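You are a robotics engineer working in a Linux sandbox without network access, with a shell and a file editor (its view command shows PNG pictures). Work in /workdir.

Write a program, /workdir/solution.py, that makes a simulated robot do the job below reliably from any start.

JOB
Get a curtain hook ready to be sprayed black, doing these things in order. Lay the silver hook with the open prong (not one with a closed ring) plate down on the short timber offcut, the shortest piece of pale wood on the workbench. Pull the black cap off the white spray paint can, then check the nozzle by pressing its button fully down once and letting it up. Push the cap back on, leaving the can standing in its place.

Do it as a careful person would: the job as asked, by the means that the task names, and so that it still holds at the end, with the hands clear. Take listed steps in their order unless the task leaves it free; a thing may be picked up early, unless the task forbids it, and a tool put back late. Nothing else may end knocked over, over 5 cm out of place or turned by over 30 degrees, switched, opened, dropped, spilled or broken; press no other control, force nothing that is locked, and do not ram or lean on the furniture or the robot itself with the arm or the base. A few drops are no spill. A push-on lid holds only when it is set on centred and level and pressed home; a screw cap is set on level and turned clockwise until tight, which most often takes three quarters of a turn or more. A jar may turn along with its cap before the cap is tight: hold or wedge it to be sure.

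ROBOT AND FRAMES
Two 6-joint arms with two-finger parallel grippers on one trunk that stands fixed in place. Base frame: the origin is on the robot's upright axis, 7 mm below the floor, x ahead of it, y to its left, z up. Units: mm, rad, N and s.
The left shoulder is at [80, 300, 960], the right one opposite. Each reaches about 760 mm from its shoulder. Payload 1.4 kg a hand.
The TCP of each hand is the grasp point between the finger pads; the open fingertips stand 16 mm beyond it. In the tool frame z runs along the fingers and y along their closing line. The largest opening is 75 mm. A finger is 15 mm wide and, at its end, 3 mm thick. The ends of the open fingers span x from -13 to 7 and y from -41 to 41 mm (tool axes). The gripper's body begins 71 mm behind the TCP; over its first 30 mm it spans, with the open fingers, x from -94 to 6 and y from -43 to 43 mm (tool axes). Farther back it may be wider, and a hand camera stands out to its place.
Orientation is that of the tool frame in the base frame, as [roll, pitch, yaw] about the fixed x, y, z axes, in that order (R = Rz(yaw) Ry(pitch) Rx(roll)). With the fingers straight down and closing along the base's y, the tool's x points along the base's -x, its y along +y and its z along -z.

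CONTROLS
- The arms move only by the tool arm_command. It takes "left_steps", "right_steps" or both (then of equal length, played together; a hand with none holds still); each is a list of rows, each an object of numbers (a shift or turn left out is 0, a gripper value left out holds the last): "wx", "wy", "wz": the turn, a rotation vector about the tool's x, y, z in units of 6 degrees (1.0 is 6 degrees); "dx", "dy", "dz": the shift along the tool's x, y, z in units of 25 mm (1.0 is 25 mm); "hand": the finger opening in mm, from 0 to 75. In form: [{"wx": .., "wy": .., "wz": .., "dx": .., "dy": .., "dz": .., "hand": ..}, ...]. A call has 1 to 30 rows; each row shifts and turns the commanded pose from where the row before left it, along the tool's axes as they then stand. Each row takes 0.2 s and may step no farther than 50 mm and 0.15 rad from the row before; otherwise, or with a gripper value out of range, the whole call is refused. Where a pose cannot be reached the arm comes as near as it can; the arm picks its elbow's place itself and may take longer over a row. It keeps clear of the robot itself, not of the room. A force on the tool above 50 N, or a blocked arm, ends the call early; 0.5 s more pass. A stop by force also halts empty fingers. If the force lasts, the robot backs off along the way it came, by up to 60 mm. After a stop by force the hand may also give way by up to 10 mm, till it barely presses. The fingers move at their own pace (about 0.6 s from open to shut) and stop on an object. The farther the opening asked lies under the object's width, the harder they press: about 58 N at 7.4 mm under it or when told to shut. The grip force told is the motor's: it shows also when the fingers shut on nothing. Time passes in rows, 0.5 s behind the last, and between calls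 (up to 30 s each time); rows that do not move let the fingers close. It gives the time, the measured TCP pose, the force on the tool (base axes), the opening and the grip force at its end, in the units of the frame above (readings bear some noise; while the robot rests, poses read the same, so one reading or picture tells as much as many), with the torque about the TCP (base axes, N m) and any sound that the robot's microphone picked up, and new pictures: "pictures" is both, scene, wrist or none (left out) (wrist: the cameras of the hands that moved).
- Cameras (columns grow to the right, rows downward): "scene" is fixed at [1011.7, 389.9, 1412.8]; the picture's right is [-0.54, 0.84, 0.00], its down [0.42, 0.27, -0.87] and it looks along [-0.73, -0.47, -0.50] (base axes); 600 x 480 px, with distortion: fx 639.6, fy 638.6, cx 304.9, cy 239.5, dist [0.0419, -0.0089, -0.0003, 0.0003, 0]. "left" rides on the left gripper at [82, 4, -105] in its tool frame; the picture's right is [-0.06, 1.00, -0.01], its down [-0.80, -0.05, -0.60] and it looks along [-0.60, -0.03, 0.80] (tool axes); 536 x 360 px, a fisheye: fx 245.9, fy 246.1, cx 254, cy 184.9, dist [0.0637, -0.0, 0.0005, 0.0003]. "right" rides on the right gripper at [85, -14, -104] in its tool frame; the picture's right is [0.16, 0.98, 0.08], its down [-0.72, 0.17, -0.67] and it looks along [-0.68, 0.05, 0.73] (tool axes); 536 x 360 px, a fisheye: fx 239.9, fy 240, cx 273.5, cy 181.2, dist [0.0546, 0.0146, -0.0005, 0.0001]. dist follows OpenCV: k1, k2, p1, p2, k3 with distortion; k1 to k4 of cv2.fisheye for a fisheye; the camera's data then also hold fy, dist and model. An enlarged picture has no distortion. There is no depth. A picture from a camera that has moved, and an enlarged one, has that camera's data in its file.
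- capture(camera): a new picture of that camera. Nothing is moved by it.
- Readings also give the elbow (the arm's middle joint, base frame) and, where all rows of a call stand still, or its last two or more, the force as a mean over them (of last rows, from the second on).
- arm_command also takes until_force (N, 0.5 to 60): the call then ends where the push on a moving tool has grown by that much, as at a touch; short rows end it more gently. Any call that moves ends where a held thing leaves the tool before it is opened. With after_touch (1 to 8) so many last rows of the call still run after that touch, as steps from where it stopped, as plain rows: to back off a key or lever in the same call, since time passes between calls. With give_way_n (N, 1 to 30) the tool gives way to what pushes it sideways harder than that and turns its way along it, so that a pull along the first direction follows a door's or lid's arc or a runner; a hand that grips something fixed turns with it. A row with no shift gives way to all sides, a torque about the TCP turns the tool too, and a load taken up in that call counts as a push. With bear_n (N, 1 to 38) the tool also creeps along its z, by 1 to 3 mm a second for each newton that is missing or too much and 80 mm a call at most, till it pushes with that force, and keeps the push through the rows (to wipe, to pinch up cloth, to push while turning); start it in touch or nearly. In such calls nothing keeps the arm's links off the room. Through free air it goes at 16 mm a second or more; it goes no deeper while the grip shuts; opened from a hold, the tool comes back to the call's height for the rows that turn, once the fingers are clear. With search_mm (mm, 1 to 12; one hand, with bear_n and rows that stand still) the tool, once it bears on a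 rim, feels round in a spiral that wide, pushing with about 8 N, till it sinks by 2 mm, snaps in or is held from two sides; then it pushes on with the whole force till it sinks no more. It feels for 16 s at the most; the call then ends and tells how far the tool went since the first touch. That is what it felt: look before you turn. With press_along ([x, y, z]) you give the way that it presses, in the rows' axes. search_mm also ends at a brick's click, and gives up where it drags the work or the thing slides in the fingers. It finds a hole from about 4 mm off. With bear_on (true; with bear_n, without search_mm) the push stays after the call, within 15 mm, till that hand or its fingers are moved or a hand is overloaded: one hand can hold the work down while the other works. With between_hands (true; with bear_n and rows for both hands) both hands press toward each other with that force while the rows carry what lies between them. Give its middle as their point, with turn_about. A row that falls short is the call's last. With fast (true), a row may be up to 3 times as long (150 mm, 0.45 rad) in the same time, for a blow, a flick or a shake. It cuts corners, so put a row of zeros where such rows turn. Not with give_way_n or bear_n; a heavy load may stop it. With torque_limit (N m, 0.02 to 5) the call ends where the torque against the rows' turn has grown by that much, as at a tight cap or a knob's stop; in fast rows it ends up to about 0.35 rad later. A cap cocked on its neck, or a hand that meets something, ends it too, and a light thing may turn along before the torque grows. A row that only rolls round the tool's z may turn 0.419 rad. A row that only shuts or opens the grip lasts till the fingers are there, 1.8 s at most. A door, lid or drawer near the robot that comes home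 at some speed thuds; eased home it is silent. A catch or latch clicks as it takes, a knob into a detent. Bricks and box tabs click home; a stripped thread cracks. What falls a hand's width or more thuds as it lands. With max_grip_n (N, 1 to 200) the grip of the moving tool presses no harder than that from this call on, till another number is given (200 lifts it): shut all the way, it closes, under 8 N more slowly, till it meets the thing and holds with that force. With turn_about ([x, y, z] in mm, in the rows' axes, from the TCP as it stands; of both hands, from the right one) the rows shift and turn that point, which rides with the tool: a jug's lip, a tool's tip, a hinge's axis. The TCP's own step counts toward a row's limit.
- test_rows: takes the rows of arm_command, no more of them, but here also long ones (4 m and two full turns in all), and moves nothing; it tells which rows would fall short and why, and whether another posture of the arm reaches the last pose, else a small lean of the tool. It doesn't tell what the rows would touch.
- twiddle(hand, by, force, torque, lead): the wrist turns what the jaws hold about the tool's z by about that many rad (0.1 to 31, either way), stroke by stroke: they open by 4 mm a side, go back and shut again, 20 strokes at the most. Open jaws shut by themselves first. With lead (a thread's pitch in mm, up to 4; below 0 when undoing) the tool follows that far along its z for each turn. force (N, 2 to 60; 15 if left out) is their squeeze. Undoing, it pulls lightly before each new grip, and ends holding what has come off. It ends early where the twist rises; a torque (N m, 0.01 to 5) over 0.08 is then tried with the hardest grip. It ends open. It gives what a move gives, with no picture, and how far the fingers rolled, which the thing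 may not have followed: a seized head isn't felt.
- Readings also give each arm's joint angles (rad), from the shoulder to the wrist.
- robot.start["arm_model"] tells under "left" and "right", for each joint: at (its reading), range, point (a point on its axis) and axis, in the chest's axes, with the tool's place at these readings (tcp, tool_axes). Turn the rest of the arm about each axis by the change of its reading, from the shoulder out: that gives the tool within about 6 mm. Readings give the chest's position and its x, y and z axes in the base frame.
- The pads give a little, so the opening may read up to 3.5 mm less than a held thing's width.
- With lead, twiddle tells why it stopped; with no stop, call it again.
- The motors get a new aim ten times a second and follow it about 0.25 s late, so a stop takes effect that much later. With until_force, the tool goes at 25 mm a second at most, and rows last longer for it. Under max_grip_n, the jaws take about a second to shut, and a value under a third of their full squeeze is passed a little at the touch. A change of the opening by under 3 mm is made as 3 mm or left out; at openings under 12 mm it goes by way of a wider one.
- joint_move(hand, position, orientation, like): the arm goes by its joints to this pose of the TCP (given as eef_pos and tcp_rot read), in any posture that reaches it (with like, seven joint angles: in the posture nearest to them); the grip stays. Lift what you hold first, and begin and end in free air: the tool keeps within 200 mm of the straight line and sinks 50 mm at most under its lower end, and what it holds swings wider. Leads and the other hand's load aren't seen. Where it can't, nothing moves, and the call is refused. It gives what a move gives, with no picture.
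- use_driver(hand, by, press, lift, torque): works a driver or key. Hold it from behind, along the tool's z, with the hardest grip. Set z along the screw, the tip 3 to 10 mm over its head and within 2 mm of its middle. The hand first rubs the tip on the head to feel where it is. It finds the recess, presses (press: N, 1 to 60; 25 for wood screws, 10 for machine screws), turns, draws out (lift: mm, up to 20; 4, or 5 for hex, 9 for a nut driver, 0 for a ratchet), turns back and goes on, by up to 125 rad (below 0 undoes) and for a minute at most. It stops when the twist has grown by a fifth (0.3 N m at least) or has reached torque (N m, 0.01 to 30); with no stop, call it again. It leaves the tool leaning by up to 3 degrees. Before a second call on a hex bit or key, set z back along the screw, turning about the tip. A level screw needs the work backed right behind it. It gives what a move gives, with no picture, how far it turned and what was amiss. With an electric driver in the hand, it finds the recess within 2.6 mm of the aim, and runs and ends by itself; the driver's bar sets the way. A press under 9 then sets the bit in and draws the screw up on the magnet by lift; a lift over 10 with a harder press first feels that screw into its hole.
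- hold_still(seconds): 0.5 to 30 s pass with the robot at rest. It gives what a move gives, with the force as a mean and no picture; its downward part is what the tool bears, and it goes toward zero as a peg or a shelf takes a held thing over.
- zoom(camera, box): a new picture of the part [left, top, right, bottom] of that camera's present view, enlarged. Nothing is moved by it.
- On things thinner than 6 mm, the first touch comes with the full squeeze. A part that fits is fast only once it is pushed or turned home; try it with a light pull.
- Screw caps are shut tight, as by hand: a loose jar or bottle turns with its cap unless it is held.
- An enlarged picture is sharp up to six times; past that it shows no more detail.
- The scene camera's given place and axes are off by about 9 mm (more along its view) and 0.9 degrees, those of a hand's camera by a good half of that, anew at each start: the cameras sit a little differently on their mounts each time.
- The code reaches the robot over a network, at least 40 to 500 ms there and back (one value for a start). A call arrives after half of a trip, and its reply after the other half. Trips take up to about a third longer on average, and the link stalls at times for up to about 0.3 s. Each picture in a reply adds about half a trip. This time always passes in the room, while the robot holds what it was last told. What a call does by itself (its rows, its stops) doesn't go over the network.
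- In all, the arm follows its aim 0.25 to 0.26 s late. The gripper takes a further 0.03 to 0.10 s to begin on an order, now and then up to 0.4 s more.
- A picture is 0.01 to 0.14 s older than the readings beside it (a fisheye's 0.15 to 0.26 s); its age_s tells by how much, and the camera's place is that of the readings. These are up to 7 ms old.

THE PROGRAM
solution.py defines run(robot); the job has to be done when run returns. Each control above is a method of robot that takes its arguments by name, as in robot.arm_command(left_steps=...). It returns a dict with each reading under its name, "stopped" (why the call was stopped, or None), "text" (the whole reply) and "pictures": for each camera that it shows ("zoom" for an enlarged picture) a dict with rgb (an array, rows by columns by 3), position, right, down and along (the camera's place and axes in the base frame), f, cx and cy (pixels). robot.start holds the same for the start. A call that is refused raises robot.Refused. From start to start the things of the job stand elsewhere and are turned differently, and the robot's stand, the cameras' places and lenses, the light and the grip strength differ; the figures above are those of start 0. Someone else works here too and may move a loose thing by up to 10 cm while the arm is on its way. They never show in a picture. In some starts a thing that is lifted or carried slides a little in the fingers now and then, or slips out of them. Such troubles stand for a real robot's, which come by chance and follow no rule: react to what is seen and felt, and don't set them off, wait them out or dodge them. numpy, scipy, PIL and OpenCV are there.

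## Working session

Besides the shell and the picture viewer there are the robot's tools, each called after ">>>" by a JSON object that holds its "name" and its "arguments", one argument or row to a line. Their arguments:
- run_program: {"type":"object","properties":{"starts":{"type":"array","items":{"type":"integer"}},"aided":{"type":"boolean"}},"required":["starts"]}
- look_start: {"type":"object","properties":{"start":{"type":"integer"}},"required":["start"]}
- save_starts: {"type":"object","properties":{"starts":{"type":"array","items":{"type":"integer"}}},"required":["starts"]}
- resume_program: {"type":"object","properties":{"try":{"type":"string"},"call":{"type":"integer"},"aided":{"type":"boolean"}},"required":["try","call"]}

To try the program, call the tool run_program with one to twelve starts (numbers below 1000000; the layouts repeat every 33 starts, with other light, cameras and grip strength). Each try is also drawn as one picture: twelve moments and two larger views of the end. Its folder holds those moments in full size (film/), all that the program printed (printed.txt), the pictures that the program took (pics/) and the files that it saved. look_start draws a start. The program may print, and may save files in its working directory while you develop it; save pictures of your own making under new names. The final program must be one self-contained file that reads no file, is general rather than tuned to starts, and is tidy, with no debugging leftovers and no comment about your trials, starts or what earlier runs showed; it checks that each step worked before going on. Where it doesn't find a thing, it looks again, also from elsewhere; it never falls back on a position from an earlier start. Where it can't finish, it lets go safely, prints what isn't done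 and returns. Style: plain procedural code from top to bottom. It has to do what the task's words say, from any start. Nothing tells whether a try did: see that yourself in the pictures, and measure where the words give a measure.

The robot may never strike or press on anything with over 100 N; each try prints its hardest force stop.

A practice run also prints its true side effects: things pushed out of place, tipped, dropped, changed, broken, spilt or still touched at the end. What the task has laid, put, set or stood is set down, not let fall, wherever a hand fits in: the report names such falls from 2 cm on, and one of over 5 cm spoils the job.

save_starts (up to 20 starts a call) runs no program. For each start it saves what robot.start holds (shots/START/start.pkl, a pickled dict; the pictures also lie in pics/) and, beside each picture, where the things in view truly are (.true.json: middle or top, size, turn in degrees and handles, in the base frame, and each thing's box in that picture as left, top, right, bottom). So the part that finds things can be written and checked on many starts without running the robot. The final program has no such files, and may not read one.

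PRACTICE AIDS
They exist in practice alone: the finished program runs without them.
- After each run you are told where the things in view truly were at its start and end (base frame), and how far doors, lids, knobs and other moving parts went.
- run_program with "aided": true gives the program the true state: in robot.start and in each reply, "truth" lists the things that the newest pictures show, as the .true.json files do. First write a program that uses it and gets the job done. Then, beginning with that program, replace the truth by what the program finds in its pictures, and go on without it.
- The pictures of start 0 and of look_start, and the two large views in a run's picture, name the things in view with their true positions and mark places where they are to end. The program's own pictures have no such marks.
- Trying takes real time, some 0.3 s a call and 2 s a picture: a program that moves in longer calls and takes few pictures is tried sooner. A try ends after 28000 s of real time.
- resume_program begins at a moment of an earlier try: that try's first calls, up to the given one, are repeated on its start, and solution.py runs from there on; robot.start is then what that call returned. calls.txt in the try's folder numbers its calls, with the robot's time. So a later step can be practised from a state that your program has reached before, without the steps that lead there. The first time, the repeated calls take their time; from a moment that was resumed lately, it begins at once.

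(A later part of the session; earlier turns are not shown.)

View /workdir/dev/m.png

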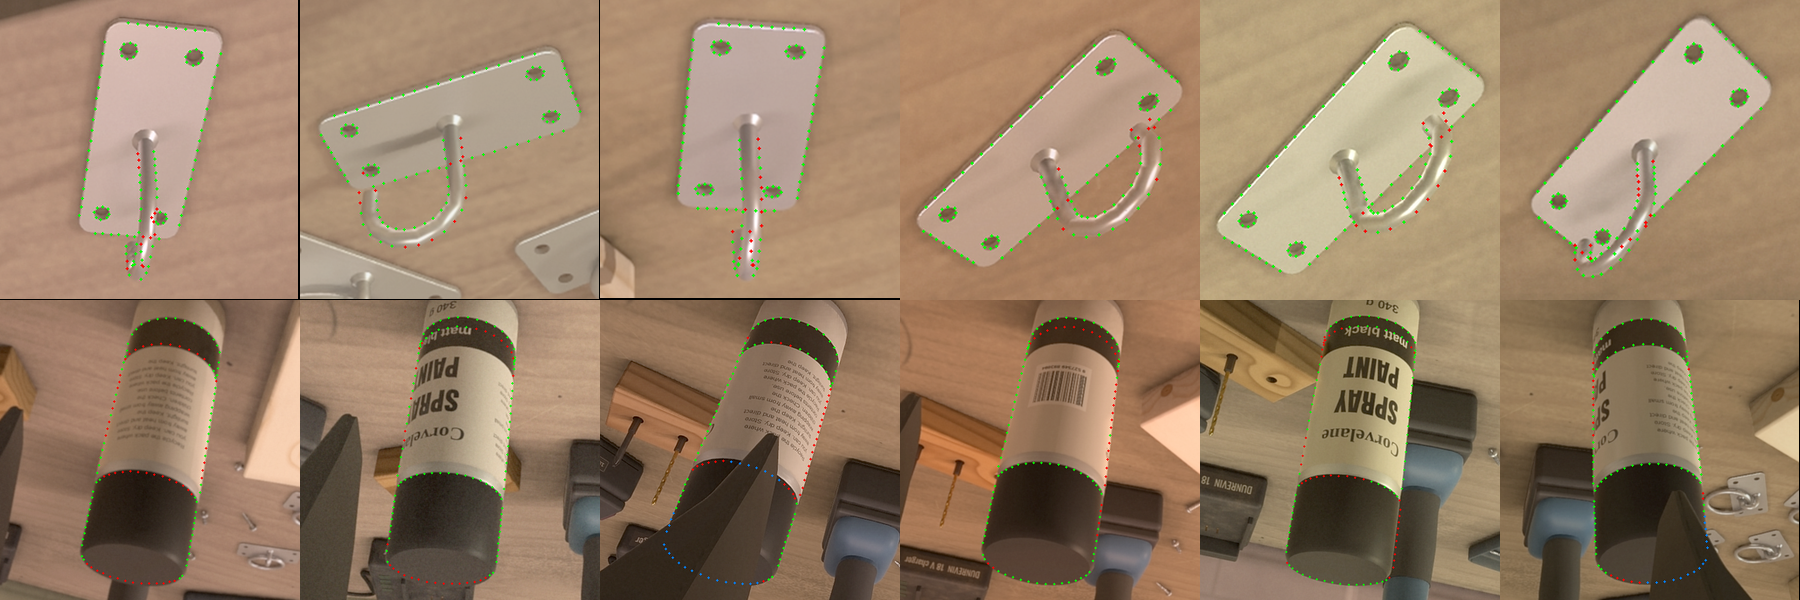

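```bash
cd /workdir && ls && ls src dev runs && cat src/00_head.py src/10_geometry.py
```

```text
dev
pics
runs
shots
solution.py
src
start0
dev:
cal.pkl
geo.py
kin.py
lib.py
m.png
m0.png
m1.png
m2.png
mont.py
probe2.py
probe3.py
probe4.py
probe_common.py
sfm.py
t1.py
t2.py
t3.py
t4.py
t5.py
truecam.py
truth.py

runs:
003_start0
005_start4
006_start4
007_start0
007_start1
007_start12
007_start2
007_start7
007_start8

src:
00_head.py
10_geometry.py
20_fit.py
30_calibrate.py
40_shapes.py
"""Lay the open curtain hook on the timber offcut, then uncap, test and recap the spray can."""
from types import SimpleNamespace as Record

import cv2
import numpy as np
from scipy import ndimage
from scipy.optimize import least_squares
from scipy.spatial import cKDTree
from scipy.spatial.transform import Rotation

UP = np.array([0.0, 0.0, 1.0])

# Slices of a finger from its tip to its root: tool z, lowest tool x, thickness.
FINGER = [(16, -8, 3), (-12, -37, 8), (-35, -58, 16), (-60, -94, 26), (-70, -94, 26)]


# A finger's outline as its camera sees it: tool x, distance from the pad's face, tool z.
FINGER_OUTLINE = [(6, 19.6, -42), (6, 7.15, -11.8), (5.5, 2.7, 15.5), (5.5, 0, 15.5), (-7.2, 0, 15.5),
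                  (-37, 2, -14), (-58, 3.85, -35)]
JOINT_OFFSET_SPREAD = np.radians([0.4, 0.35, 0.35, 2, 2, 2])
JOINT_PLAY = np.radians(0.3)


# Shapes of the things (mm). Each thing's origin lies in the middle of its underside.
OFFCUT = np.array([200.0, 89.0, 38.0])
PLATE = np.array([80.0, 37.0, 2.5])
HOLE_X, HOLE_Y, HOLE_RADIUS = 31.0, 10.5, 2.8
PRONG_RADIUS, PRONG_BEND, PRONG_RISE, PRONG_END = 3.0, 15.0, 28.0, 18.0
CAN_RADIUS, BAND_LOW, BAND_HIGH = 33.0, 28.0, 50.0
CAP_SEAT, CAP_HEIGHT, CAP_RADIUS, CAP_TOP_RADIUS = 162.0, 42.0, 33.5, 32.5


# ---------------------------------------------------------------- geometry

def rot(vector):
    return cv2.Rodrigues(np.array(vector, float))[0]


def rotvec(matrix):
    return Rotation.from_matrix(matrix).as_rotvec()


def unit(vectors):
    return vectors / (np.linalg.norm(vectors, axis=-1, keepdims=True) + 1e-12)


def frame(position, axes=np.eye(3)):
    pose = np.eye(4)
    pose[:3, :3], pose[:3, 3] = axes, position
    return pose


def apply(pose, points):
    return np.asarray(points, float) @ pose[:3, :3].T + pose[:3, 3]


def shifted(pose, shift):
    return frame(pose[:3, 3] + shift, pose[:3, :3])


def nudged(pose, change):
    """The pose shifted by change[:3] and turned about itself by change[3:6]."""
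    return frame(pose[:3, 3] + change[:3], rot(change[3:6]) @ pose[:3, :3])


def difference(goal, pose):
    return np.r_[goal[:3, 3] - pose[:3, 3], rotvec(goal[:3, :3] @ pose[:3, :3].T)]


def flat_pose(x, y, z, yaw=0.0):
    return frame([x, y, z], rot([0, 0, yaw]))


def yaw_of(pose):
    return np.arctan2(pose[1, 0], pose[0, 0])


def tilt_of(pose):
    return np.degrees(np.arccos(np.clip(pose[2, 2], -1, 1)))


def turn_between(a, b):
    """The shortest rotation that takes direction a to direction b."""
    axis = np.cross(a, b)
    return rot(unit(axis) * np.arctan2(np.linalg.norm(axis), np.dot(a, b)))


def aim(heading, dip):
    """Tool axes for a compass heading and a dip (degrees), closing line level."""
    return rot([0, 0, np.radians(heading)]) @ rot([0, np.radians(90 + dip), 0])


def grid(*axes):
    return np.stack(np.meshgrid(*axes, indexing="ij"), -1).astype(float)


def forward(arm, joints):
    """Tool pose, Jacobian and joint places for the joint angles."""
    turn, shift, axes, places = np.eye(3), np.zeros(3), [], []
    for axis, point, angle in zip(arm.axes, arm.points, joints - arm.zero):
        axes.append(turn @ axis)
        places.append(turn @ point + shift)
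        step = rot(axis * angle)
        turn, shift = turn @ step, shift + turn @ (point - step @ point)
    pose, axes, places = frame(shift, turn) @ arm.tool, np.array(axes), np.array(places)
    return pose, np.r_[np.cross(axes, pose[:3, 3] - places).T, axes.T], places


def inverse(arm, pose, joints, margin=0.0):
    """Joint angles for the pose, or None if it lies out of reach."""
    weight = np.array([1, 1, 1, 200, 200, 200.0])
    low, high = arm.limits[:, 0] + margin, arm.limits[:, 1] - margin
    for _ in range(25):
        reached, jacobian, _ = forward(arm, joints)
        error, jacobian = difference(pose, reached) * weight, jacobian * weight[:, None]
        if np.linalg.norm(error) < 0.02:
            return joints
        step = np.linalg.solve(jacobian.T @ jacobian + 4 * np.eye(6), jacobian.T @ error)
        joints = np.clip(joints + step / max(1, abs(step).max() / 0.4), low, high)
    return None


def read_pose(arm, reply):
    return frame(reply[arm.name + "_eef_pos"], Rotation.from_euler("xyz", reply[arm.name + "_tcp_rot"]).as_matrix())


def make_arm(start, name):
    model, used = start["arm_model"][name], [0, 1, 3, 4, 5, 6]
    chest = frame(start["chest position"], np.array(start["chest axes"]).T)
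    arm = Record(name=name, used=used, index=int(name == "right"), side=1 if name == "left" else -1)
    arm.zero, arm.limits = np.array(model["at"])[used], np.array(model["range"])[used]
    arm.axes = unit(np.array(model["axis"])[used]) @ chest[:3, :3].T
    arm.points = apply(chest, np.array(model["point"])[used])
    arm.tool = chest @ frame(model["tcp"], rot(rotvec(np.array(model["tool_axes"]).T)))
    arm.mount = np.linalg.inv(read_pose(arm, start)) @ camera_pose(start["pictures"][name])
    arm.offset = np.zeros(6)
    take_readings(arm, start)
    arm.order = arm.joints.copy()
    return arm


def take_readings(arm, reply):
    coarse = np.array(reply[arm.name + "_joint angles"])[arm.used]
    fine = inverse(arm, read_pose(arm, reply), coarse, -0.2)
    arm.joints = coarse if fine is None else fine
    arm.gap = reply[arm.name + "_finger_gap"]
    arm.force = np.array(reply.get(arm.name + "_mean force", reply[arm.name + "_contact_force"]))


def tool_pose(arm):
    """Where the tool truly is, going by the readings and the calibration."""
    return forward(arm, arm.joints + arm.offset)[0]


# ---------------------------------------------------------------- pictures

def camera_pose(picture):
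    return frame(picture["position"], rot(rotvec(np.c_[picture["right"], picture["down"], picture["along"]])))


def make_view(picture, arm=None):
    """A picture with its lens and its best known pose. Colours are kept as logarithms."""
    view = Record(arm=arm, rgb=np.asarray(picture["rgb"], np.uint8), model=picture.get("model"), dist=picture.get("dist"))
    view.focal = np.array([picture["f"], picture.get("fy", picture["f"])])
    view.centre = np.array([picture["cx"], picture["cy"]])
    view.log = np.log(cv2.GaussianBlur(view.rgb.astype(np.float32), (0, 0), 0.7) + 12)
    view.pose = camera_pose(picture)
    if arm is not None:
        view.joints, view.gap, view.pose = arm.joints.copy(), arm.gap, tool_pose(arm) @ arm.mount
    view.clear = clear_pixels(view)
    return view


def lens(view, points):
    """Pixels of points that are given in the camera's own axes."""
    xy, z = points[..., :2], points[..., 2:]
    if view.model == "fisheye":
        radius = np.linalg.norm(xy, axis=-1, keepdims=True) + 1e-9
        angle = np.arctan2(radius, z)
        xy = xy / radius * angle * np.polyval(np.r_[view.dist[::-1], 1], np.minimum(angle, 1.4) ** 2)
    else:
        xy = np.where(z > 1, xy / np.maximum(z, 1), 50.0)
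        if view.dist is not None:
            square = np.minimum((xy ** 2).sum(-1, keepdims=True), 1)
            xy = xy * (1 + view.dist[0] * square + view.dist[1] * square ** 2)
    return xy * view.focal + view.centre


def project(view, points):
    return lens(view, (points - view.pose[:3, 3]) @ view.pose[:3, :3])


def pixel_rays(view, pixels):
    """Unit rays of a hand camera's pixels, in the camera's own axes."""
    xy = (pixels - view.centre) / view.focal
    radius = np.linalg.norm(xy, axis=-1, keepdims=True) + 1e-9
    angle = np.arctan(radius)
    if view.model == "fisheye":
        for _ in range(8):
            angle = radius / np.polyval(np.r_[view.dist[::-1], 1], angle ** 2)
    return np.concatenate([xy / radius * np.sin(angle), np.cos(angle)], -1)


def sample(image, pixels):
    """Image values at an array of pixels; zero outside the picture."""
    flat = np.clip(pixels.reshape(-1, 2), -9, 9999).astype(np.float32)
    padded = np.r_[flat, np.zeros((-len(flat) % 1024, 2), np.float32)].reshape(-1, 1024, 2)
    values = cv2.remap(image, padded, None, cv2.INTER_LINEAR)
    return values.reshape((-1,) + image.shape[2:])[:len(flat)].reshape(pixels.shape[:-1] + image.shape[2:])


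def clear_pixels(view):
    """1 where the picture shows the room, 0 on the camera's own hand and the lens's rim."""
    clear = np.ones(view.rgb.shape[:2], np.float32)
    if view.arm is not None:
        parts = [grid([-95, -65, -35, -5, 8], np.linspace(-70, 70, 9), [-68, -130]).reshape(-1, 3)]
        for side in (-1, 1):
            slices = [grid([low, 7], side * (view.gap / 2 + np.array([0, thick])), [z]).reshape(-1, 3)
                      for z, low, thick in FINGER]
            parts += [np.r_[a, b] for a, b in zip(slices, slices[1:])]
        for part in parts:
            points = apply(np.linalg.inv(view.arm.mount), part)
            pixels = lens(view, points[points[:, 2] > 5])
            cv2.fillConvexPoly(clear, cv2.convexHull(np.round(pixels).astype(np.int32)), 0)
    if view.model == "fisheye":
        clear[cv2.blur(view.rgb.max(2), (3, 3)) < 4] = 0
    return cv2.erode(clear, np.ones((7, 7)), borderValue=0)
```

```bash
cd /workdir && cat src/20_fit.py src/30_calibrate.py src/40_shapes.py
```

```text
# ---------------------------------------------------------------- fitting outlines to pictures
# An outline is an array with one row for each point: place, tangent, the direction
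# toward the thing's inside, and how the inside looks (DARK, PALE or PLAIN; HIDDEN if unseen).

DARK, PALE, PLAIN, HIDDEN = 1, -1, 0, 9


def outline_rows(points, tangents, inward, shade):
    parts = np.broadcast_arrays(points, tangents, inward)
    return np.c_[np.hstack(parts), np.broadcast_to(shade, len(points))].astype(float)


def line_outline(a, b, inward, shade, count):
    a, b = np.array(a, float), np.array(b, float)
    return outline_rows(a + np.outer((np.arange(count) + 0.5) / count, b - a), unit(b - a), inward, shade)


def placed(pose, outline):
    turn = pose[:3, :3].T
    return np.c_[apply(pose, outline[:, :3]), outline[:, 3:6] @ turn, outline[:, 6:9] @ turn, outline[:, 9]]


def contrast(change, shade):
    """Strength of a colour change from inside to outside, given how the inside looks."""
    light = change.mean(-1)
    hue = np.linalg.norm(change - light[..., None], axis=-1)
    return np.where(shade == PLAIN, np.hypot(light, 1.5 * hue), np.maximum(light * shade, 0))


def edge_profiles(view, outline_of, values, spread, reach):
    """Edge strength across each seen outline point, and how the values move the points."""
    outline = outline_of(values, view)
    pixels = project(view, outline[:, :3])
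    seen = (outline[:, 9] != HIDDEN) & (sample(view.clear, pixels) > 0.99)
    outline, pixels = outline[seen], pixels[seen]
    if not seen.any():
        return np.zeros((0, 2 * reach + 1)), np.zeros((0, len(values))), seen
    along = unit(project(view, outline[:, :3] + 0.1 * outline[:, 3:6]) - pixels)
    across = along[:, ::-1] * [1, -1]
    across[((project(view, outline[:, :3] + 0.1 * outline[:, 6:9]) - pixels) * across).sum(1) > 0] *= -1
    scan = pixels[:, None] + np.arange(-reach - 1, reach + 2)[:, None] * across[:, None]
    colour = sum(sample(view.log, scan + k * along[:, None]) for k in (-1.5, 0, 1.5)) / 3
    clear = sample(view.clear, scan) > 0.99
    strength = contrast(colour[:, 2:] - colour[:, :-2], outline[:, 9:]) * (clear[:, 2:] & clear[:, :-2])
    slopes = [((project(view, outline_of(values + step, view)[seen, :3]) - pixels) * across).sum(1) * 100
              for step in np.diag(spread) / 100]
    return strength, np.transpose(slopes), seen


def search_profiles(strength, slopes):
    """The change (in spreads) that lays most of the outline on edges, by a narrowing random search."""
    random, reach = np.random.default_rng(0), strength.shape[1] // 2
    votes, rows = strength / (strength + 0.12), np.arange(len(strength))
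    votes -= np.median(votes, axis=1, keepdims=True)
    normal = slopes.T @ slopes / len(slopes)
    width = max(np.sqrt(np.trace(normal)) / 4, 1.0)
    trials = random.normal(size=(3000, slopes.shape[1])) * random.uniform(0.3, 1.4, (3000, 1))
    while True:
        smooth = ndimage.gaussian_filter1d(ndimage.maximum_filter1d(votes, 2 * int(width / 2) + 1), width / 2)
        columns = np.clip(np.round(trials @ slopes.T).astype(int) + reach, 0, 2 * reach)
        best = trials[np.argsort(0.003 * (trials ** 2).sum(1) - smooth[rows, columns].mean(1))[:60]]
        if width < 0.8:
            return best[0]
        width *= 0.72
        scatter = np.linalg.inv(normal * len(normal) / width ** 2 + 6 * np.eye(len(normal)))
        trials = np.r_[best, np.repeat(best, 20, 0) + random.multivariate_normal(0 * best[0], scatter, 1200)]


def fit_outline(views, outline_of, spread):
    """Find the values (zero, give or take their spread) that lay the outline on the pictures' edges.

    Returns them with a mark for each point of each view: 1 on an edge, 0 off it, NaN unseen."""
    spread = np.array(spread, float)
    values = np.zeros(len(spread))

    def measure(reach):
        parts = zip(*[edge_profiles(view, outline_of, values, spread, reach) for view in views])
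        return [np.concatenate(part) for part in parts]

    for share in (1.0, 0.25):
        _, slopes, seen = measure(1)
        if seen.sum() >= 12:
            strength, slopes, _ = measure(int(min(3 * share * np.linalg.norm(slopes, axis=1).max() + 4, 150)))
            values += search_profiles(strength, slopes * share) * spread * share
    for softness in (2.0, 1.2, 0.8, 0.7):
        strength, slopes, seen = measure(4)
        rows = np.arange(len(strength))
        peak = np.argmax(strength[:, 1:-1] * np.exp(-np.arange(-3, 4) ** 2 / 14.0), 1) + 1
        before, at, after = (strength[rows, peak + k] for k in (-1, 0, 1))
        miss = peak - 4 + np.clip((after - before) / np.maximum(2 * (2 * at - before - after), 1e-6), -1, 1)
        weight = (at / (at + 0.08)) ** 2 / (1 + (miss / softness) ** 2) ** 2
        values += spread * np.linalg.solve(slopes.T @ (slopes * weight[:, None]) + np.eye(len(spread)),
                                           slopes.T @ (weight * miss) - values / spread)
    marks = np.full(len(seen), np.nan)
    marks[seen] = (abs(miss) < 1.2) & (at > 0.06)
    return values, marks.reshape(len(views), -1)


def share_found(marks):
    """The share of the seen outline that lies on edges; low if little of it is seen."""
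    return np.nansum(marks) / max(np.isfinite(marks).sum(), 0.3 * marks.size)


# ---------------------------------------------------------------- calibration

def fingers_outline(gap):
    parts = []
    for side in (-1, 1):
        corners = (np.array(FINGER_OUTLINE) + [0, gap / 2, 0]) * [1, side, 1]
        inward = [[0, -side, 0]] * 2 + [[0, 0, -1]] + [[0, side, 0]] * 3
        parts += [line_outline(a, b, way, DARK, count)
                  for a, b, way, count in zip(corners, corners[1:], inward, (10, 16, 2, 6, 12, 8))]
    return np.vstack(parts)


def calibrate_mount(arm, views):
    """Find how the camera sits on the hand from the outline of the fingers."""
    given, fingers = arm.mount, fingers_outline(views[0].gap)
    for view in views:
        view.clear[3:-3, 3:-3] = 1
    change, marks = fit_outline(views, lambda v, view: placed(view.pose @ np.linalg.inv(nudged(given, v)), fingers),
                                [4, 4, 5, 0.006, 0.006, 0.006])
    if share_found(marks) > 0.5:
        arm.mount = nudged(given, change)
    for view in views:
        view.pose, view.clear = forward(arm, view.joints + arm.offset)[0] @ arm.mount, clear_pixels(view)
    return share_found(marks) > 0.5


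def local_contrast(image, valid, width):
    """The image less its local mean, scaled by its local spread."""
    def blur(values):
        return cv2.GaussianBlur(values * valid, (0, 0), width) / (cv2.GaussianBlur(valid, (0, 0), width) + 1e-6)
    detail = image - blur(image)
    return valid * detail / np.sqrt(blur(detail ** 2) + 0.02 ** 2)


def match_features(views, level):
    """Rows (view, other view, ray, other ray) of features that two views share.

    They are sought in the pictures as taken, and in the pictures laid flat at the given level."""
    floor = grid(np.arange(280, 1000, 1.5), np.arange(-680, 800, 1.5), [level])[:, :, 0]
    sift, matches = cv2.SIFT_create(1500, contrastThreshold=0.02), []
    for laid_flat in (False, True):
        features = []
        for view in views:
            height, width = view.clear.shape
            pixels = project(view, floor) if laid_flat else grid(range(height), range(width))[..., ::-1]
            valid = (sample(view.clear, pixels) > 0.99).astype(np.float32)
            image = local_contrast(sample(view.log.mean(2), pixels), valid, 10)
            keys, codes = sift.detectAndCompute(np.clip(128 + 45 * image, 0, 255).astype(np.uint8),
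                                                cv2.erode(valid.astype(np.uint8), np.ones((7, 7))))
            spots = sample(pixels.astype(np.float32), np.array([key.pt for key in keys]))
            features.append((pixel_rays(view, spots), codes))
        for i, (rays, codes) in enumerate(features):
            for j, (other_rays, other_codes) in enumerate(features[:i]):
                matches += [np.r_[i, j, rays[best.queryIdx], other_rays[best.trainIdx]]
                            for best, second in cv2.BFMatcher().knnMatch(codes, other_codes, 2)
                            if best.distance < 0.72 * second.distance]
    return np.array(matches)


def cross_rays(poses, matches):
    """For each match: the angle by which its rays miss, their crossing, and how sure its height is (mm/rad)."""
    first, second = poses[matches[:, 0].astype(int)], poses[matches[:, 1].astype(int)]
    a = np.einsum("nij,nj->ni", first[:, :3, :3], matches[:, 2:5])
    b = np.einsum("nij,nj->ni", second[:, :3, :3], matches[:, 5:8])
    base, both = second[:, :3, 3] - first[:, :3, 3], np.cross(a, b)
    side_a, side_b = np.cross(base, a), np.cross(base, b)
    miss = (side_a * b).sum(1) / np.sqrt((side_a ** 2 + side_b ** 2).sum(1))
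    sine = np.linalg.norm(both, axis=1) + 1e-9
    distance = (side_b * both).sum(1) / sine ** 2
    return miss, first[:, :3, 3] + a * distance[:, None], abs(distance) / sine


def calibrate_arms(arms, views, level):
    """Find the joints' offsets and the views' poses from shared features. Returns the bench's height."""
    matches, pixel = match_features(views, level), 1 / 245
    spread = np.r_[np.tile(JOINT_OFFSET_SPREAD, 2), np.full(6 * len(views), JOINT_PLAY), np.full(6, 0.002), 30]

    def poses_of(values):
        values = values * spread
        offsets, mounts = values[:-7].reshape(-1, 6), values[-7:-1].reshape(2, 3)
        return np.array([forward(view.arm, view.joints + offsets[view.arm.index] + play)[0]
                         @ frame([0, 0, 0], rot(mounts[view.arm.index])) @ view.arm.mount
                         for view, play in zip(views, offsets[2:])])

    def errors(values, on_bench, softness):
        miss, points, doubt = cross_rays(poses_of(values), matches)
        off = np.r_[miss, ((points[:, 2] - level - values[-1] * spread[-1]) / doubt)[on_bench]] / pixel
        return np.r_[np.sign(off) * np.sqrt(np.log1p((off / softness) ** 2)), values]

    values, on_bench = np.zeros(len(spread)), np.zeros(len(matches), bool)
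    for softness, slab in ((8, 0), (2, 0), (0.8, 0), (0.6, 12), (0.5, 6)):
        if slab:
            miss, points, doubt = cross_rays(poses_of(values), matches)
            good = (abs(miss) < 1.5 * pixel) & (doubt * pixel < 14) & (points[:, 0] < 1000) & (abs(points[:, 1]) < 600)
            levels = level + np.arange(-45, 45)
            crowd = np.exp(-((points[good, 2] - levels[:, None]) / 6) ** 2).sum(1)
            peaks = (crowd == ndimage.maximum_filter1d(crowd, 31)) & (crowd > 0.3 * crowd.max())
            values[-1] = (levels[peaks][0] - level) / spread[-1]
            on_bench = good & (abs(points[:, 2] - levels[peaks][0]) < slab)
        values = least_squares(errors, values, args=(on_bench, softness), max_nfev=12).x
    for arm, offset in zip(arms, (values * spread)[:12].reshape(2, 6)):
        arm.offset = offset
    for view, pose in zip(views, poses_of(values)):
        view.pose = pose
    print(len(matches), good.sum(), on_bench.sum())  #DBG
    return level + values[-1] * spread[-1]


# ---------------------------------------------------------------- outlines of the things

def eye_in(pose, view):
    return (view.pose[:3, 3] - pose[:3, 3]) @ pose[:3, :3]


def spokes(angles):
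    return np.stack([np.cos(angles), np.sin(angles), 0 * angles], -1)


def arc_outline(centre, radius, angles, inward, shade):
    out = spokes(angles)
    return outline_rows(centre + radius * out, spokes(angles + np.pi / 2), -out if inward is None else inward, shade)


def rectangle_outline(size, shade, corner, counts):
    parts = []
    for axis, sign in ((0, -1), (0, 1), (1, -1), (1, 1)):
        out, along = np.eye(3)[axis] * sign, np.eye(3)[1 - axis] * (size[1 - axis] / 2 - corner)
        middle = out * size[axis] / 2 + UP * size[2]
        parts.append(line_outline(middle - along, middle + along, -out, shade, counts[axis]))
    return np.vstack(parts)


def offcut_outline(pose, view):
    return placed(pose, rectangle_outline(OFFCUT - [1, 1, 0.5], PALE, 4, (12, 20)))


def plate_outline(pose, view):
    angles = np.arange(8) * np.pi / 4
    holes = [arc_outline([x, y, PLATE[2]], HOLE_RADIUS, angles, None, DARK)
             for x in (-HOLE_X, HOLE_X) for y in (-HOLE_Y, HOLE_Y)]
    return placed(pose, np.vstack([rectangle_outline(PLATE, PLAIN, 5, (9, 18))] + holes))


def rod_outline(middle, radius, eye):
    along = unit(np.gradient(middle, axis=0))
    side = unit(np.cross(along, middle - eye))
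    return np.vstack([outline_rows(middle + k * radius * side, along, -k * side, PLAIN) for k in (-1, 1)])


def prong_line():
    angles = np.linspace(0, np.pi, 13)
    bend = np.c_[PRONG_BEND * (1 - np.cos(angles)), 0 * angles, PRONG_RISE + PRONG_BEND * np.sin(angles)]
    return np.r_[np.outer(np.linspace(9, PRONG_RISE - 4, 5), UP), bend,
                 np.linspace([2 * PRONG_BEND, 0, PRONG_RISE - 4], [2 * PRONG_BEND, 0, PRONG_END + 2], 2)]


def prong_outline(pose, view):
    return placed(pose, rod_outline(prong_line(), PRONG_RADIUS, eye_in(pose, view)))


def hook_outline(pose, view):
    return np.r_[plate_outline(pose, view), prong_outline(pose, view)]


def facing(eye, radius):
    """The bearing of the eye from an upright cylinder, and half the angle of the side that it sees."""
    return np.arctan2(eye[1], eye[0]), np.arccos(min(radius / np.hypot(eye[0], eye[1]), 0.99))


def wall_outline(eye, low, high, shade, count):
    """The two flanks of a round wall between the (radius, height) pairs low and high."""
    bearing, half = facing(eye, low[0])
    return np.vstack([line_outline(out * low[0] + UP * low[1], out * high[0] + UP * high[1], -out, shade, count)
                      for out in spokes(bearing + np.array([-half, half]))])


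def rim_outline(eye, radius, height, near, inward, shade, count=18):
    """The near or the far part of a level circle on a round wall."""
    bearing, half = facing(eye, radius)
    bearing, half = (bearing, half) if near else (bearing + np.pi, np.pi - half)
    return arc_outline(UP * height, radius, bearing + np.linspace(-0.85, 0.85, count) * half, UP * inward, shade)


def cap_outline(pose, view):
    eye = eye_in(pose, view)
    return placed(pose, np.r_[wall_outline(eye, (CAP_RADIUS, 1), (CAP_TOP_RADIUS, CAP_HEIGHT - 2), DARK, 10),
                              rim_outline(eye, CAP_RADIUS, 0, True, 1, DARK),
                              rim_outline(eye, CAP_TOP_RADIUS - 0.5, CAP_HEIGHT - 0.4, eye[2] < CAP_HEIGHT, -1, DARK)])


def body_outline(pose, view):
    eye = eye_in(pose, view)
    return placed(pose, np.r_[wall_outline(eye, (CAN_RADIUS, BAND_LOW), (CAN_RADIUS, BAND_HIGH), DARK, 4),
                              wall_outline(eye, (CAN_RADIUS, BAND_HIGH), (CAN_RADIUS, CAP_SEAT - 8), PLAIN, 16),
                              rim_outline(eye, CAN_RADIUS, BAND_LOW, True, 1, DARK, 14),
                              rim_outline(eye, CAN_RADIUS, BAND_HIGH, True, -1, DARK, 14)])


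def capped_can_outline(pose, view):
    return np.r_[body_outline(pose, view), cap_outline(pose @ frame(UP * CAP_SEAT), view)]


def fit_pose(views, outline, pose, spread):
    """Refine a thing's pose. The spread is in mm for the shifts and in degrees for the turns."""
    spread = np.r_[spread[:3], np.radians(spread[3:])] + 1e-5
    change, marks = fit_outline(views, lambda v, view: outline(nudged(pose, v), view), spread)
    return nudged(pose, change), marks
```

```bash
cd /workdir && cat dev/lib.py dev/probe_common.py dev/probe4.py dev/truth.py dev/mont.py dev/t3.py dev/t5.py
```

```text
import glob,sys,pickle,json,os
sys.path.insert(0,'/workdir/dev')
from mont import mont
for _f in sorted(glob.glob('/workdir/src/*.py')): exec(compile(open(_f).read(),_f,'exec'))
np.set_printoptions(precision=2,suppress=True,linewidth=200)
def survey(path):
    L=pickle.load(open(path+'/log.pkl','rb'));s=L[0]
    A={h:make_arm(s,h) for h in('left','right')};V=[];Z=[];T={}
    for r in L:
        for t in r.get('truth',[]): T[(t['name'],tuple(np.round(np.array(t['centre'])/10)))]=t
    for r in L[1:]:
        if 'left_eef_pos' in r:
            for a in A.values(): take_readings(a,r)
        for k,p in r['pictures'].items():
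            if k in A: V.append(make_view(p,A[k]))
            elif k=='zoom': v=make_view(p,A.get(r['cam']));v.what=r.get('what');Z.append(v)
            else: S=make_view(p)
    return A,V,Z,S,list(T.values())
def dots(im,px,c=(0,255,0),r=0,s=1):
    for u,v in px.reshape(-1,2):
        if abs(u)<5000 and abs(v)<5000: cv2.circle(im,(int(round((u+.5)*s-.5)),int(round((v+.5)*s-.5))),r,c,-1)
    return im
def tpose(T,name):
    t=[t for t in T if t['name']==name][0]; return flat_pose(*t['centre'][:2],t['foot_top_z'][0],np.radians(t['yaw']))
def show(v,o,marks=None,s=1,crop=True,gamma=.7):
    im=cv2.resize((255*(v.rgb/255.)**gamma).astype('u1'),None,fx=s,fy=s,interpolation=cv2.INTER_CUBIC);px=project(v,o[:,:3])
    m=np.ones(len(px)) if marks is None else marks.ravel()
    dots(im,px[m==1],(0,255,0),1,s);dots(im,px[m==0],(255,0,0),1,s);dots(im,px[np.isnan(m)],(0,128,255),1,s)
    if crop:
        c=(px.min(0)+px.max(0))/2*s;h=(np.ptp(px,axis=0).max()/2+20)*s
        im2=im[int(max(0,c[1]-h)):int(max(1,c[1]+h)),int(max(0,c[0]-h)):int(max(1,c[0]+h))]
        if im2.size and min(im2.shape[:2])>5: im=im2
    return im
import pickle
LOG=[]
def rows(p0,R0,p1,R1,step=30,turn=.12):
    w=logr(R0.T@R1)
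    n=int(max(1,np.ceil(np.linalg.norm(p1-p0)/step),np.ceil(np.linalg.norm(w)/turn)))
    out=[];R=R0
    for i in range(n):
        d=R.T@(p1-p0)/n/25; v=np.degrees(w/n)/6
        out.append(dict(dx=d[0],dy=d[1],dz=d[2],wx=v[0],wy=v[1],wz=v[2]))
        R=R@rot(w/n)
    return [{k:float(v) for k,v in o.items()} for o in out]
def run(robot):
    np.set_printoptions(precision=1,suppress=True,linewidth=200)
    s=robot.start
    M={h:model(s,h) for h in('left','right')}
    cmd={h:pose(s,h) for h in M}; Q={h:M[h]['at'] for h in M}
    def go(h,p,R,pictures='none',hand=None,step=30,**k):
        p=np.array(p,float)
        q,e=ik(M[h],p,R,Q[h])
        if e>.5 or (abs(q[:,None]-M[h]['range'])<.05).any(): print('unreachable',h,p); return
        Q[h]=q
        st=rows(*cmd[h],p,R,step)+[{},{}]
        if hand is not None: st[0]['hand']=hand
        r=robot.arm_command(**{h+'_steps':st},pictures=pictures,**k)
        cmd[h]=(p,R); a,B=pose(r,h); qm,_=ik(M[h],a,B,q)
        print(h,r['t'],p,'err',a-p,'dq',(qm-q)*1000,r['stopped'],r.get(h+'_mean force'),r[h+'_moment'])
        r['cmd']=(h,p,R,q,qm);LOG.append(r); return r
    def zoom(c,b):
        r=robot.zoom(camera=c,box=[int(v) for v in b]);r['cam']=c;r['box']=b;LOG.append(r)
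    def szoom(p,half):
        c=s['pictures']['scene'];d=np.array(p)-c['position'];z=d@c['along'];u=c['cx']+c['f']*(d@c['right'])/z;v=c['cy']+c['f']*(d@c['down'])/z;w=c['f']*half/z
        zoom('scene',[max(0,u-w),max(0,v-w),min(600,u+w),min(480,v+w)])
    try: body(robot,go,zoom,szoom,M,cmd,Q)
    finally: pickle.dump(LOG,open('log.pkl','wb'))
def body(robot,go,zoom,szoom,M,cmd,Q):
    import builtins,io,sys
    sys.stdout=io.StringIO()
    LOG.append(robot.start)
    T={}
    def note(r):
        for t in r.get('truth',[]): T[(t['name'],tuple(np.round(np.array(t['centre'])/40)))]=t
    note(robot.start)
    def hz(c,pic,P,half):
        R=np.c_[pic['right'],pic['down'],pic['along']]
        X=(np.array(P)-pic['position'])@R; r=np.hypot(*X[:2]);t=np.arctan2(r,X[2]);k=pic['dist'];sc=t*(1+k[0]*t*t+k[1]*t**4)/r
        u,v=pic['cx']+pic['f']*X[0]*sc,pic['cy']+pic['fy']*X[1]*sc;w=pic['f']*half/np.linalg.norm(X)
        if 40<u<496 and 5<v<340: zoom(c,[max(0,u-w),max(0,v-w),min(536,u+w),min(360,v+w)])
    for h,sg in(('left',1),('right',-1)):
        p,R=cmd[h];hd=np.degrees(np.arctan2(-R[1,0],-R[0,0]))
        go(h,[p[0],p[1],950],aim(hd,86))
        go(h,[p[0],p[1],1060],aim(hd,60 if p[0]>450 else 72))
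    for h,sg in(('left',1),('right',-1)):
        for i,(x,y,hd,dip) in enumerate(((350,400,5,70),(410,300,0,64),(370,110,-20,66),(340,200,-10,70))):
            r=go(h,[x,sg*y,1080],aim(sg*hd,dip),'wrist');note(r);pic=r['pictures'][h]
            p,R=pose(r,h)
            if i in(0,2): hz(h,pic,p-R[:,2]*5,65);LOG[-1]['what']='fingers'
            for t in list(T.values()):
                if (h,i,t['name']) in(('left',3,'open hook'),('left',3,'timber offcut'),('right',3,'spray paint can')):
                    n=len(LOG);hz(h,pic,t['centre'],{'o':85,'t':140,'s':140}[t['name'][0]])
                    if len(LOG)>n: LOG[-1]['what']=t['name']
            if (h,i)==('left',3):
                rh=sorted([t['centre'] for t in T.values() if t['name']=='ring hook']);hz(h,pic,rh[0],85);LOG[-1]['what']='ring hook'
    LOG.append(robot.capture(camera='scene'))
import json,glob,pickle,numpy as np
def things(s):
    out={}
    for c in ('scene','left','right'):
        for t in json.load(open(f'/workdir/shots/{s}/pics/000_{c}.true.json'))['things']:
            out[(t['name'],tuple(t.get('centre',t.get('top',[0]))))]=t
    return list(out.values())
if __name__=='__main__':
  for s in range(40):
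    T=things(s)
    d=pickle.load(open(f'/workdir/shots/{s}/start.pkl','rb'))
    print('==',s,d['pictures']['scene']['position'],d['pictures']['scene']['along'],d['pictures']['scene']['f'],d['left_eef_pos'],d['right_eef_pos'])
    for t in T:
        if t['name'] in('open hook','timber offcut','spray paint can','spray can cap'):
            print('   ',t['name'],t['centre'],t['size'],t['yaw'],t['tilt'],t['foot_top_z'])
    print('    others:',[(t['name'],[int(v) for v in t['centre'][:2]]) for t in T if t['name'] not in('open hook','timber offcut','spray paint can','spray can cap','hook ring')])
import sys
from PIL import Image, ImageDraw
def mont(files,out,cols=3,w=536,h=None):
    h=h or w
    rows=(len(files)+cols-1)//cols
    M=Image.new('RGB',(w*cols,h*rows))
    for i,f in enumerate(files):
        im=(Image.open(f) if isinstance(f,str) else Image.fromarray(f)).convert('RGB'); s=min(w/im.width,h/im.height)
        im=im.resize((int(im.width*s),int(im.height*s)),Image.LANCZOS)
        if isinstance(f,str): ImageDraw.Draw(im).text((3,3),f[-32:],fill=(0,255,255))
        M.paste(im,(w*(i%cols),h*(i//cols)))
    M.save(out)
if __name__=='__main__':
    w=sys.argv[2].split('x')
    mont(sys.argv[3:],'/workdir/dev/m.png',int(sys.argv[1]),*map(int,w))
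from lib import *
import time
ims=[];OUT={}
for p in sorted(glob.glob('/workdir/runs/00[78]*')):
    t0=time.time()
    A,V,Z,S,T=survey(p)
    for a in A.values():
        print(calibrate_mount(a,[v for v in Z if v.what=='fingers' and v.arm is a]+[v for v in V if v.arm is a]),end=' ')
    z=calibrate_arms([A['left'],A['right']],V,800)
    zt=[t for t in T if t['name']=='open hook'][0]['foot_top_z'][0]
    print(p[-8:],'bench err %.1f'%(z-zt),*[np.degrees(a.offset) for a in A.values()],*[difference(tool_pose(a),forward(a,a.joints)[0])[:3] for a in A.values()],'%.0fs'%(time.time()-t0))
    for v in Z:
        w=[w for w in V if w.arm is v.arm and abs(w.joints-v.joints).max()<1e-6][0];v.pose=w.pose;v.clear=clear_pixels(v)
    OUT[p.split('start')[1]]=(A,V,Z,S,T,z)
    G=grid(np.arange(300,900,2),np.arange(-600,600,2),[z])[:,:,0]
    W=np.array([sample(v.clear,project(v,G)) for v in V])[...,None];I=np.array([sample(v.rgb,project(v,G)) for v in V])
    im=((I*W).sum(0)/(W.sum(0)+1e-6)).astype('u1')
    for t in T:
        if t['name'] in('open hook','ring hook','wood screw'): dots(im,np.array([t['centre'][1]+600,t['centre'][0]-300])/2,r=1)
    ims.append(im)
mont(ims[:4],'/workdir/dev/m.png',2,800,400)
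pickle.dump(OUT,open('/workdir/dev/cal.pkl','wb'))
from lib import *
import lib
C=pickle.load(open('cal.pkl','rb'))
ims=[]
for name,out,keys,sp in(('open hook',hook_outline,['HOLE_X','HOLE_Y','HOLE_RADIUS','PRONG_RADIUS','PRONG_BEND','PRONG_RISE'],[1,1,.2,.3,1,1]),('spray paint can',capped_can_outline,['BAND_LOW','BAND_HIGH','CAP_RADIUS','CAP_TOP_RADIUS','CAP_HEIGHT'],[3,3,.5,.5,1])):
  for k,(A,V,Z,S,T,z) in C.items():
    P0=tpose(T,name);P=P0.copy();P[2,3]=z
    zs=[v for v in Z if v.what==name]
    P,m=fit_pose(zs,out,P,[10,10,1,.3,.3,1])
    base=[getattr(lib,a) for a in keys]
    def f(x,view):
        for a,b,d in zip(keys,base,x[6:]): setattr(lib,a,b+d)
        return out(nudged(P,x),view)
    x,m=fit_outline(zs+(V if 'can' in name else []),f,[2,2,2,.01,.01,.01]+sp)
    ims.append(show(zs[0],f(x,zs[0]),m[0]))
    for a,b in zip(keys,base): setattr(lib,a,b)
    d=difference(nudged(P,x),P0)
    print(k,name,d[:3],'dz',round(nudged(P,x)[2,3]-z,1),np.degrees(d[3:]),np.array(base)+x[6:],round(share_found(m),2))
mont(ims,'m.png',6,300)
```

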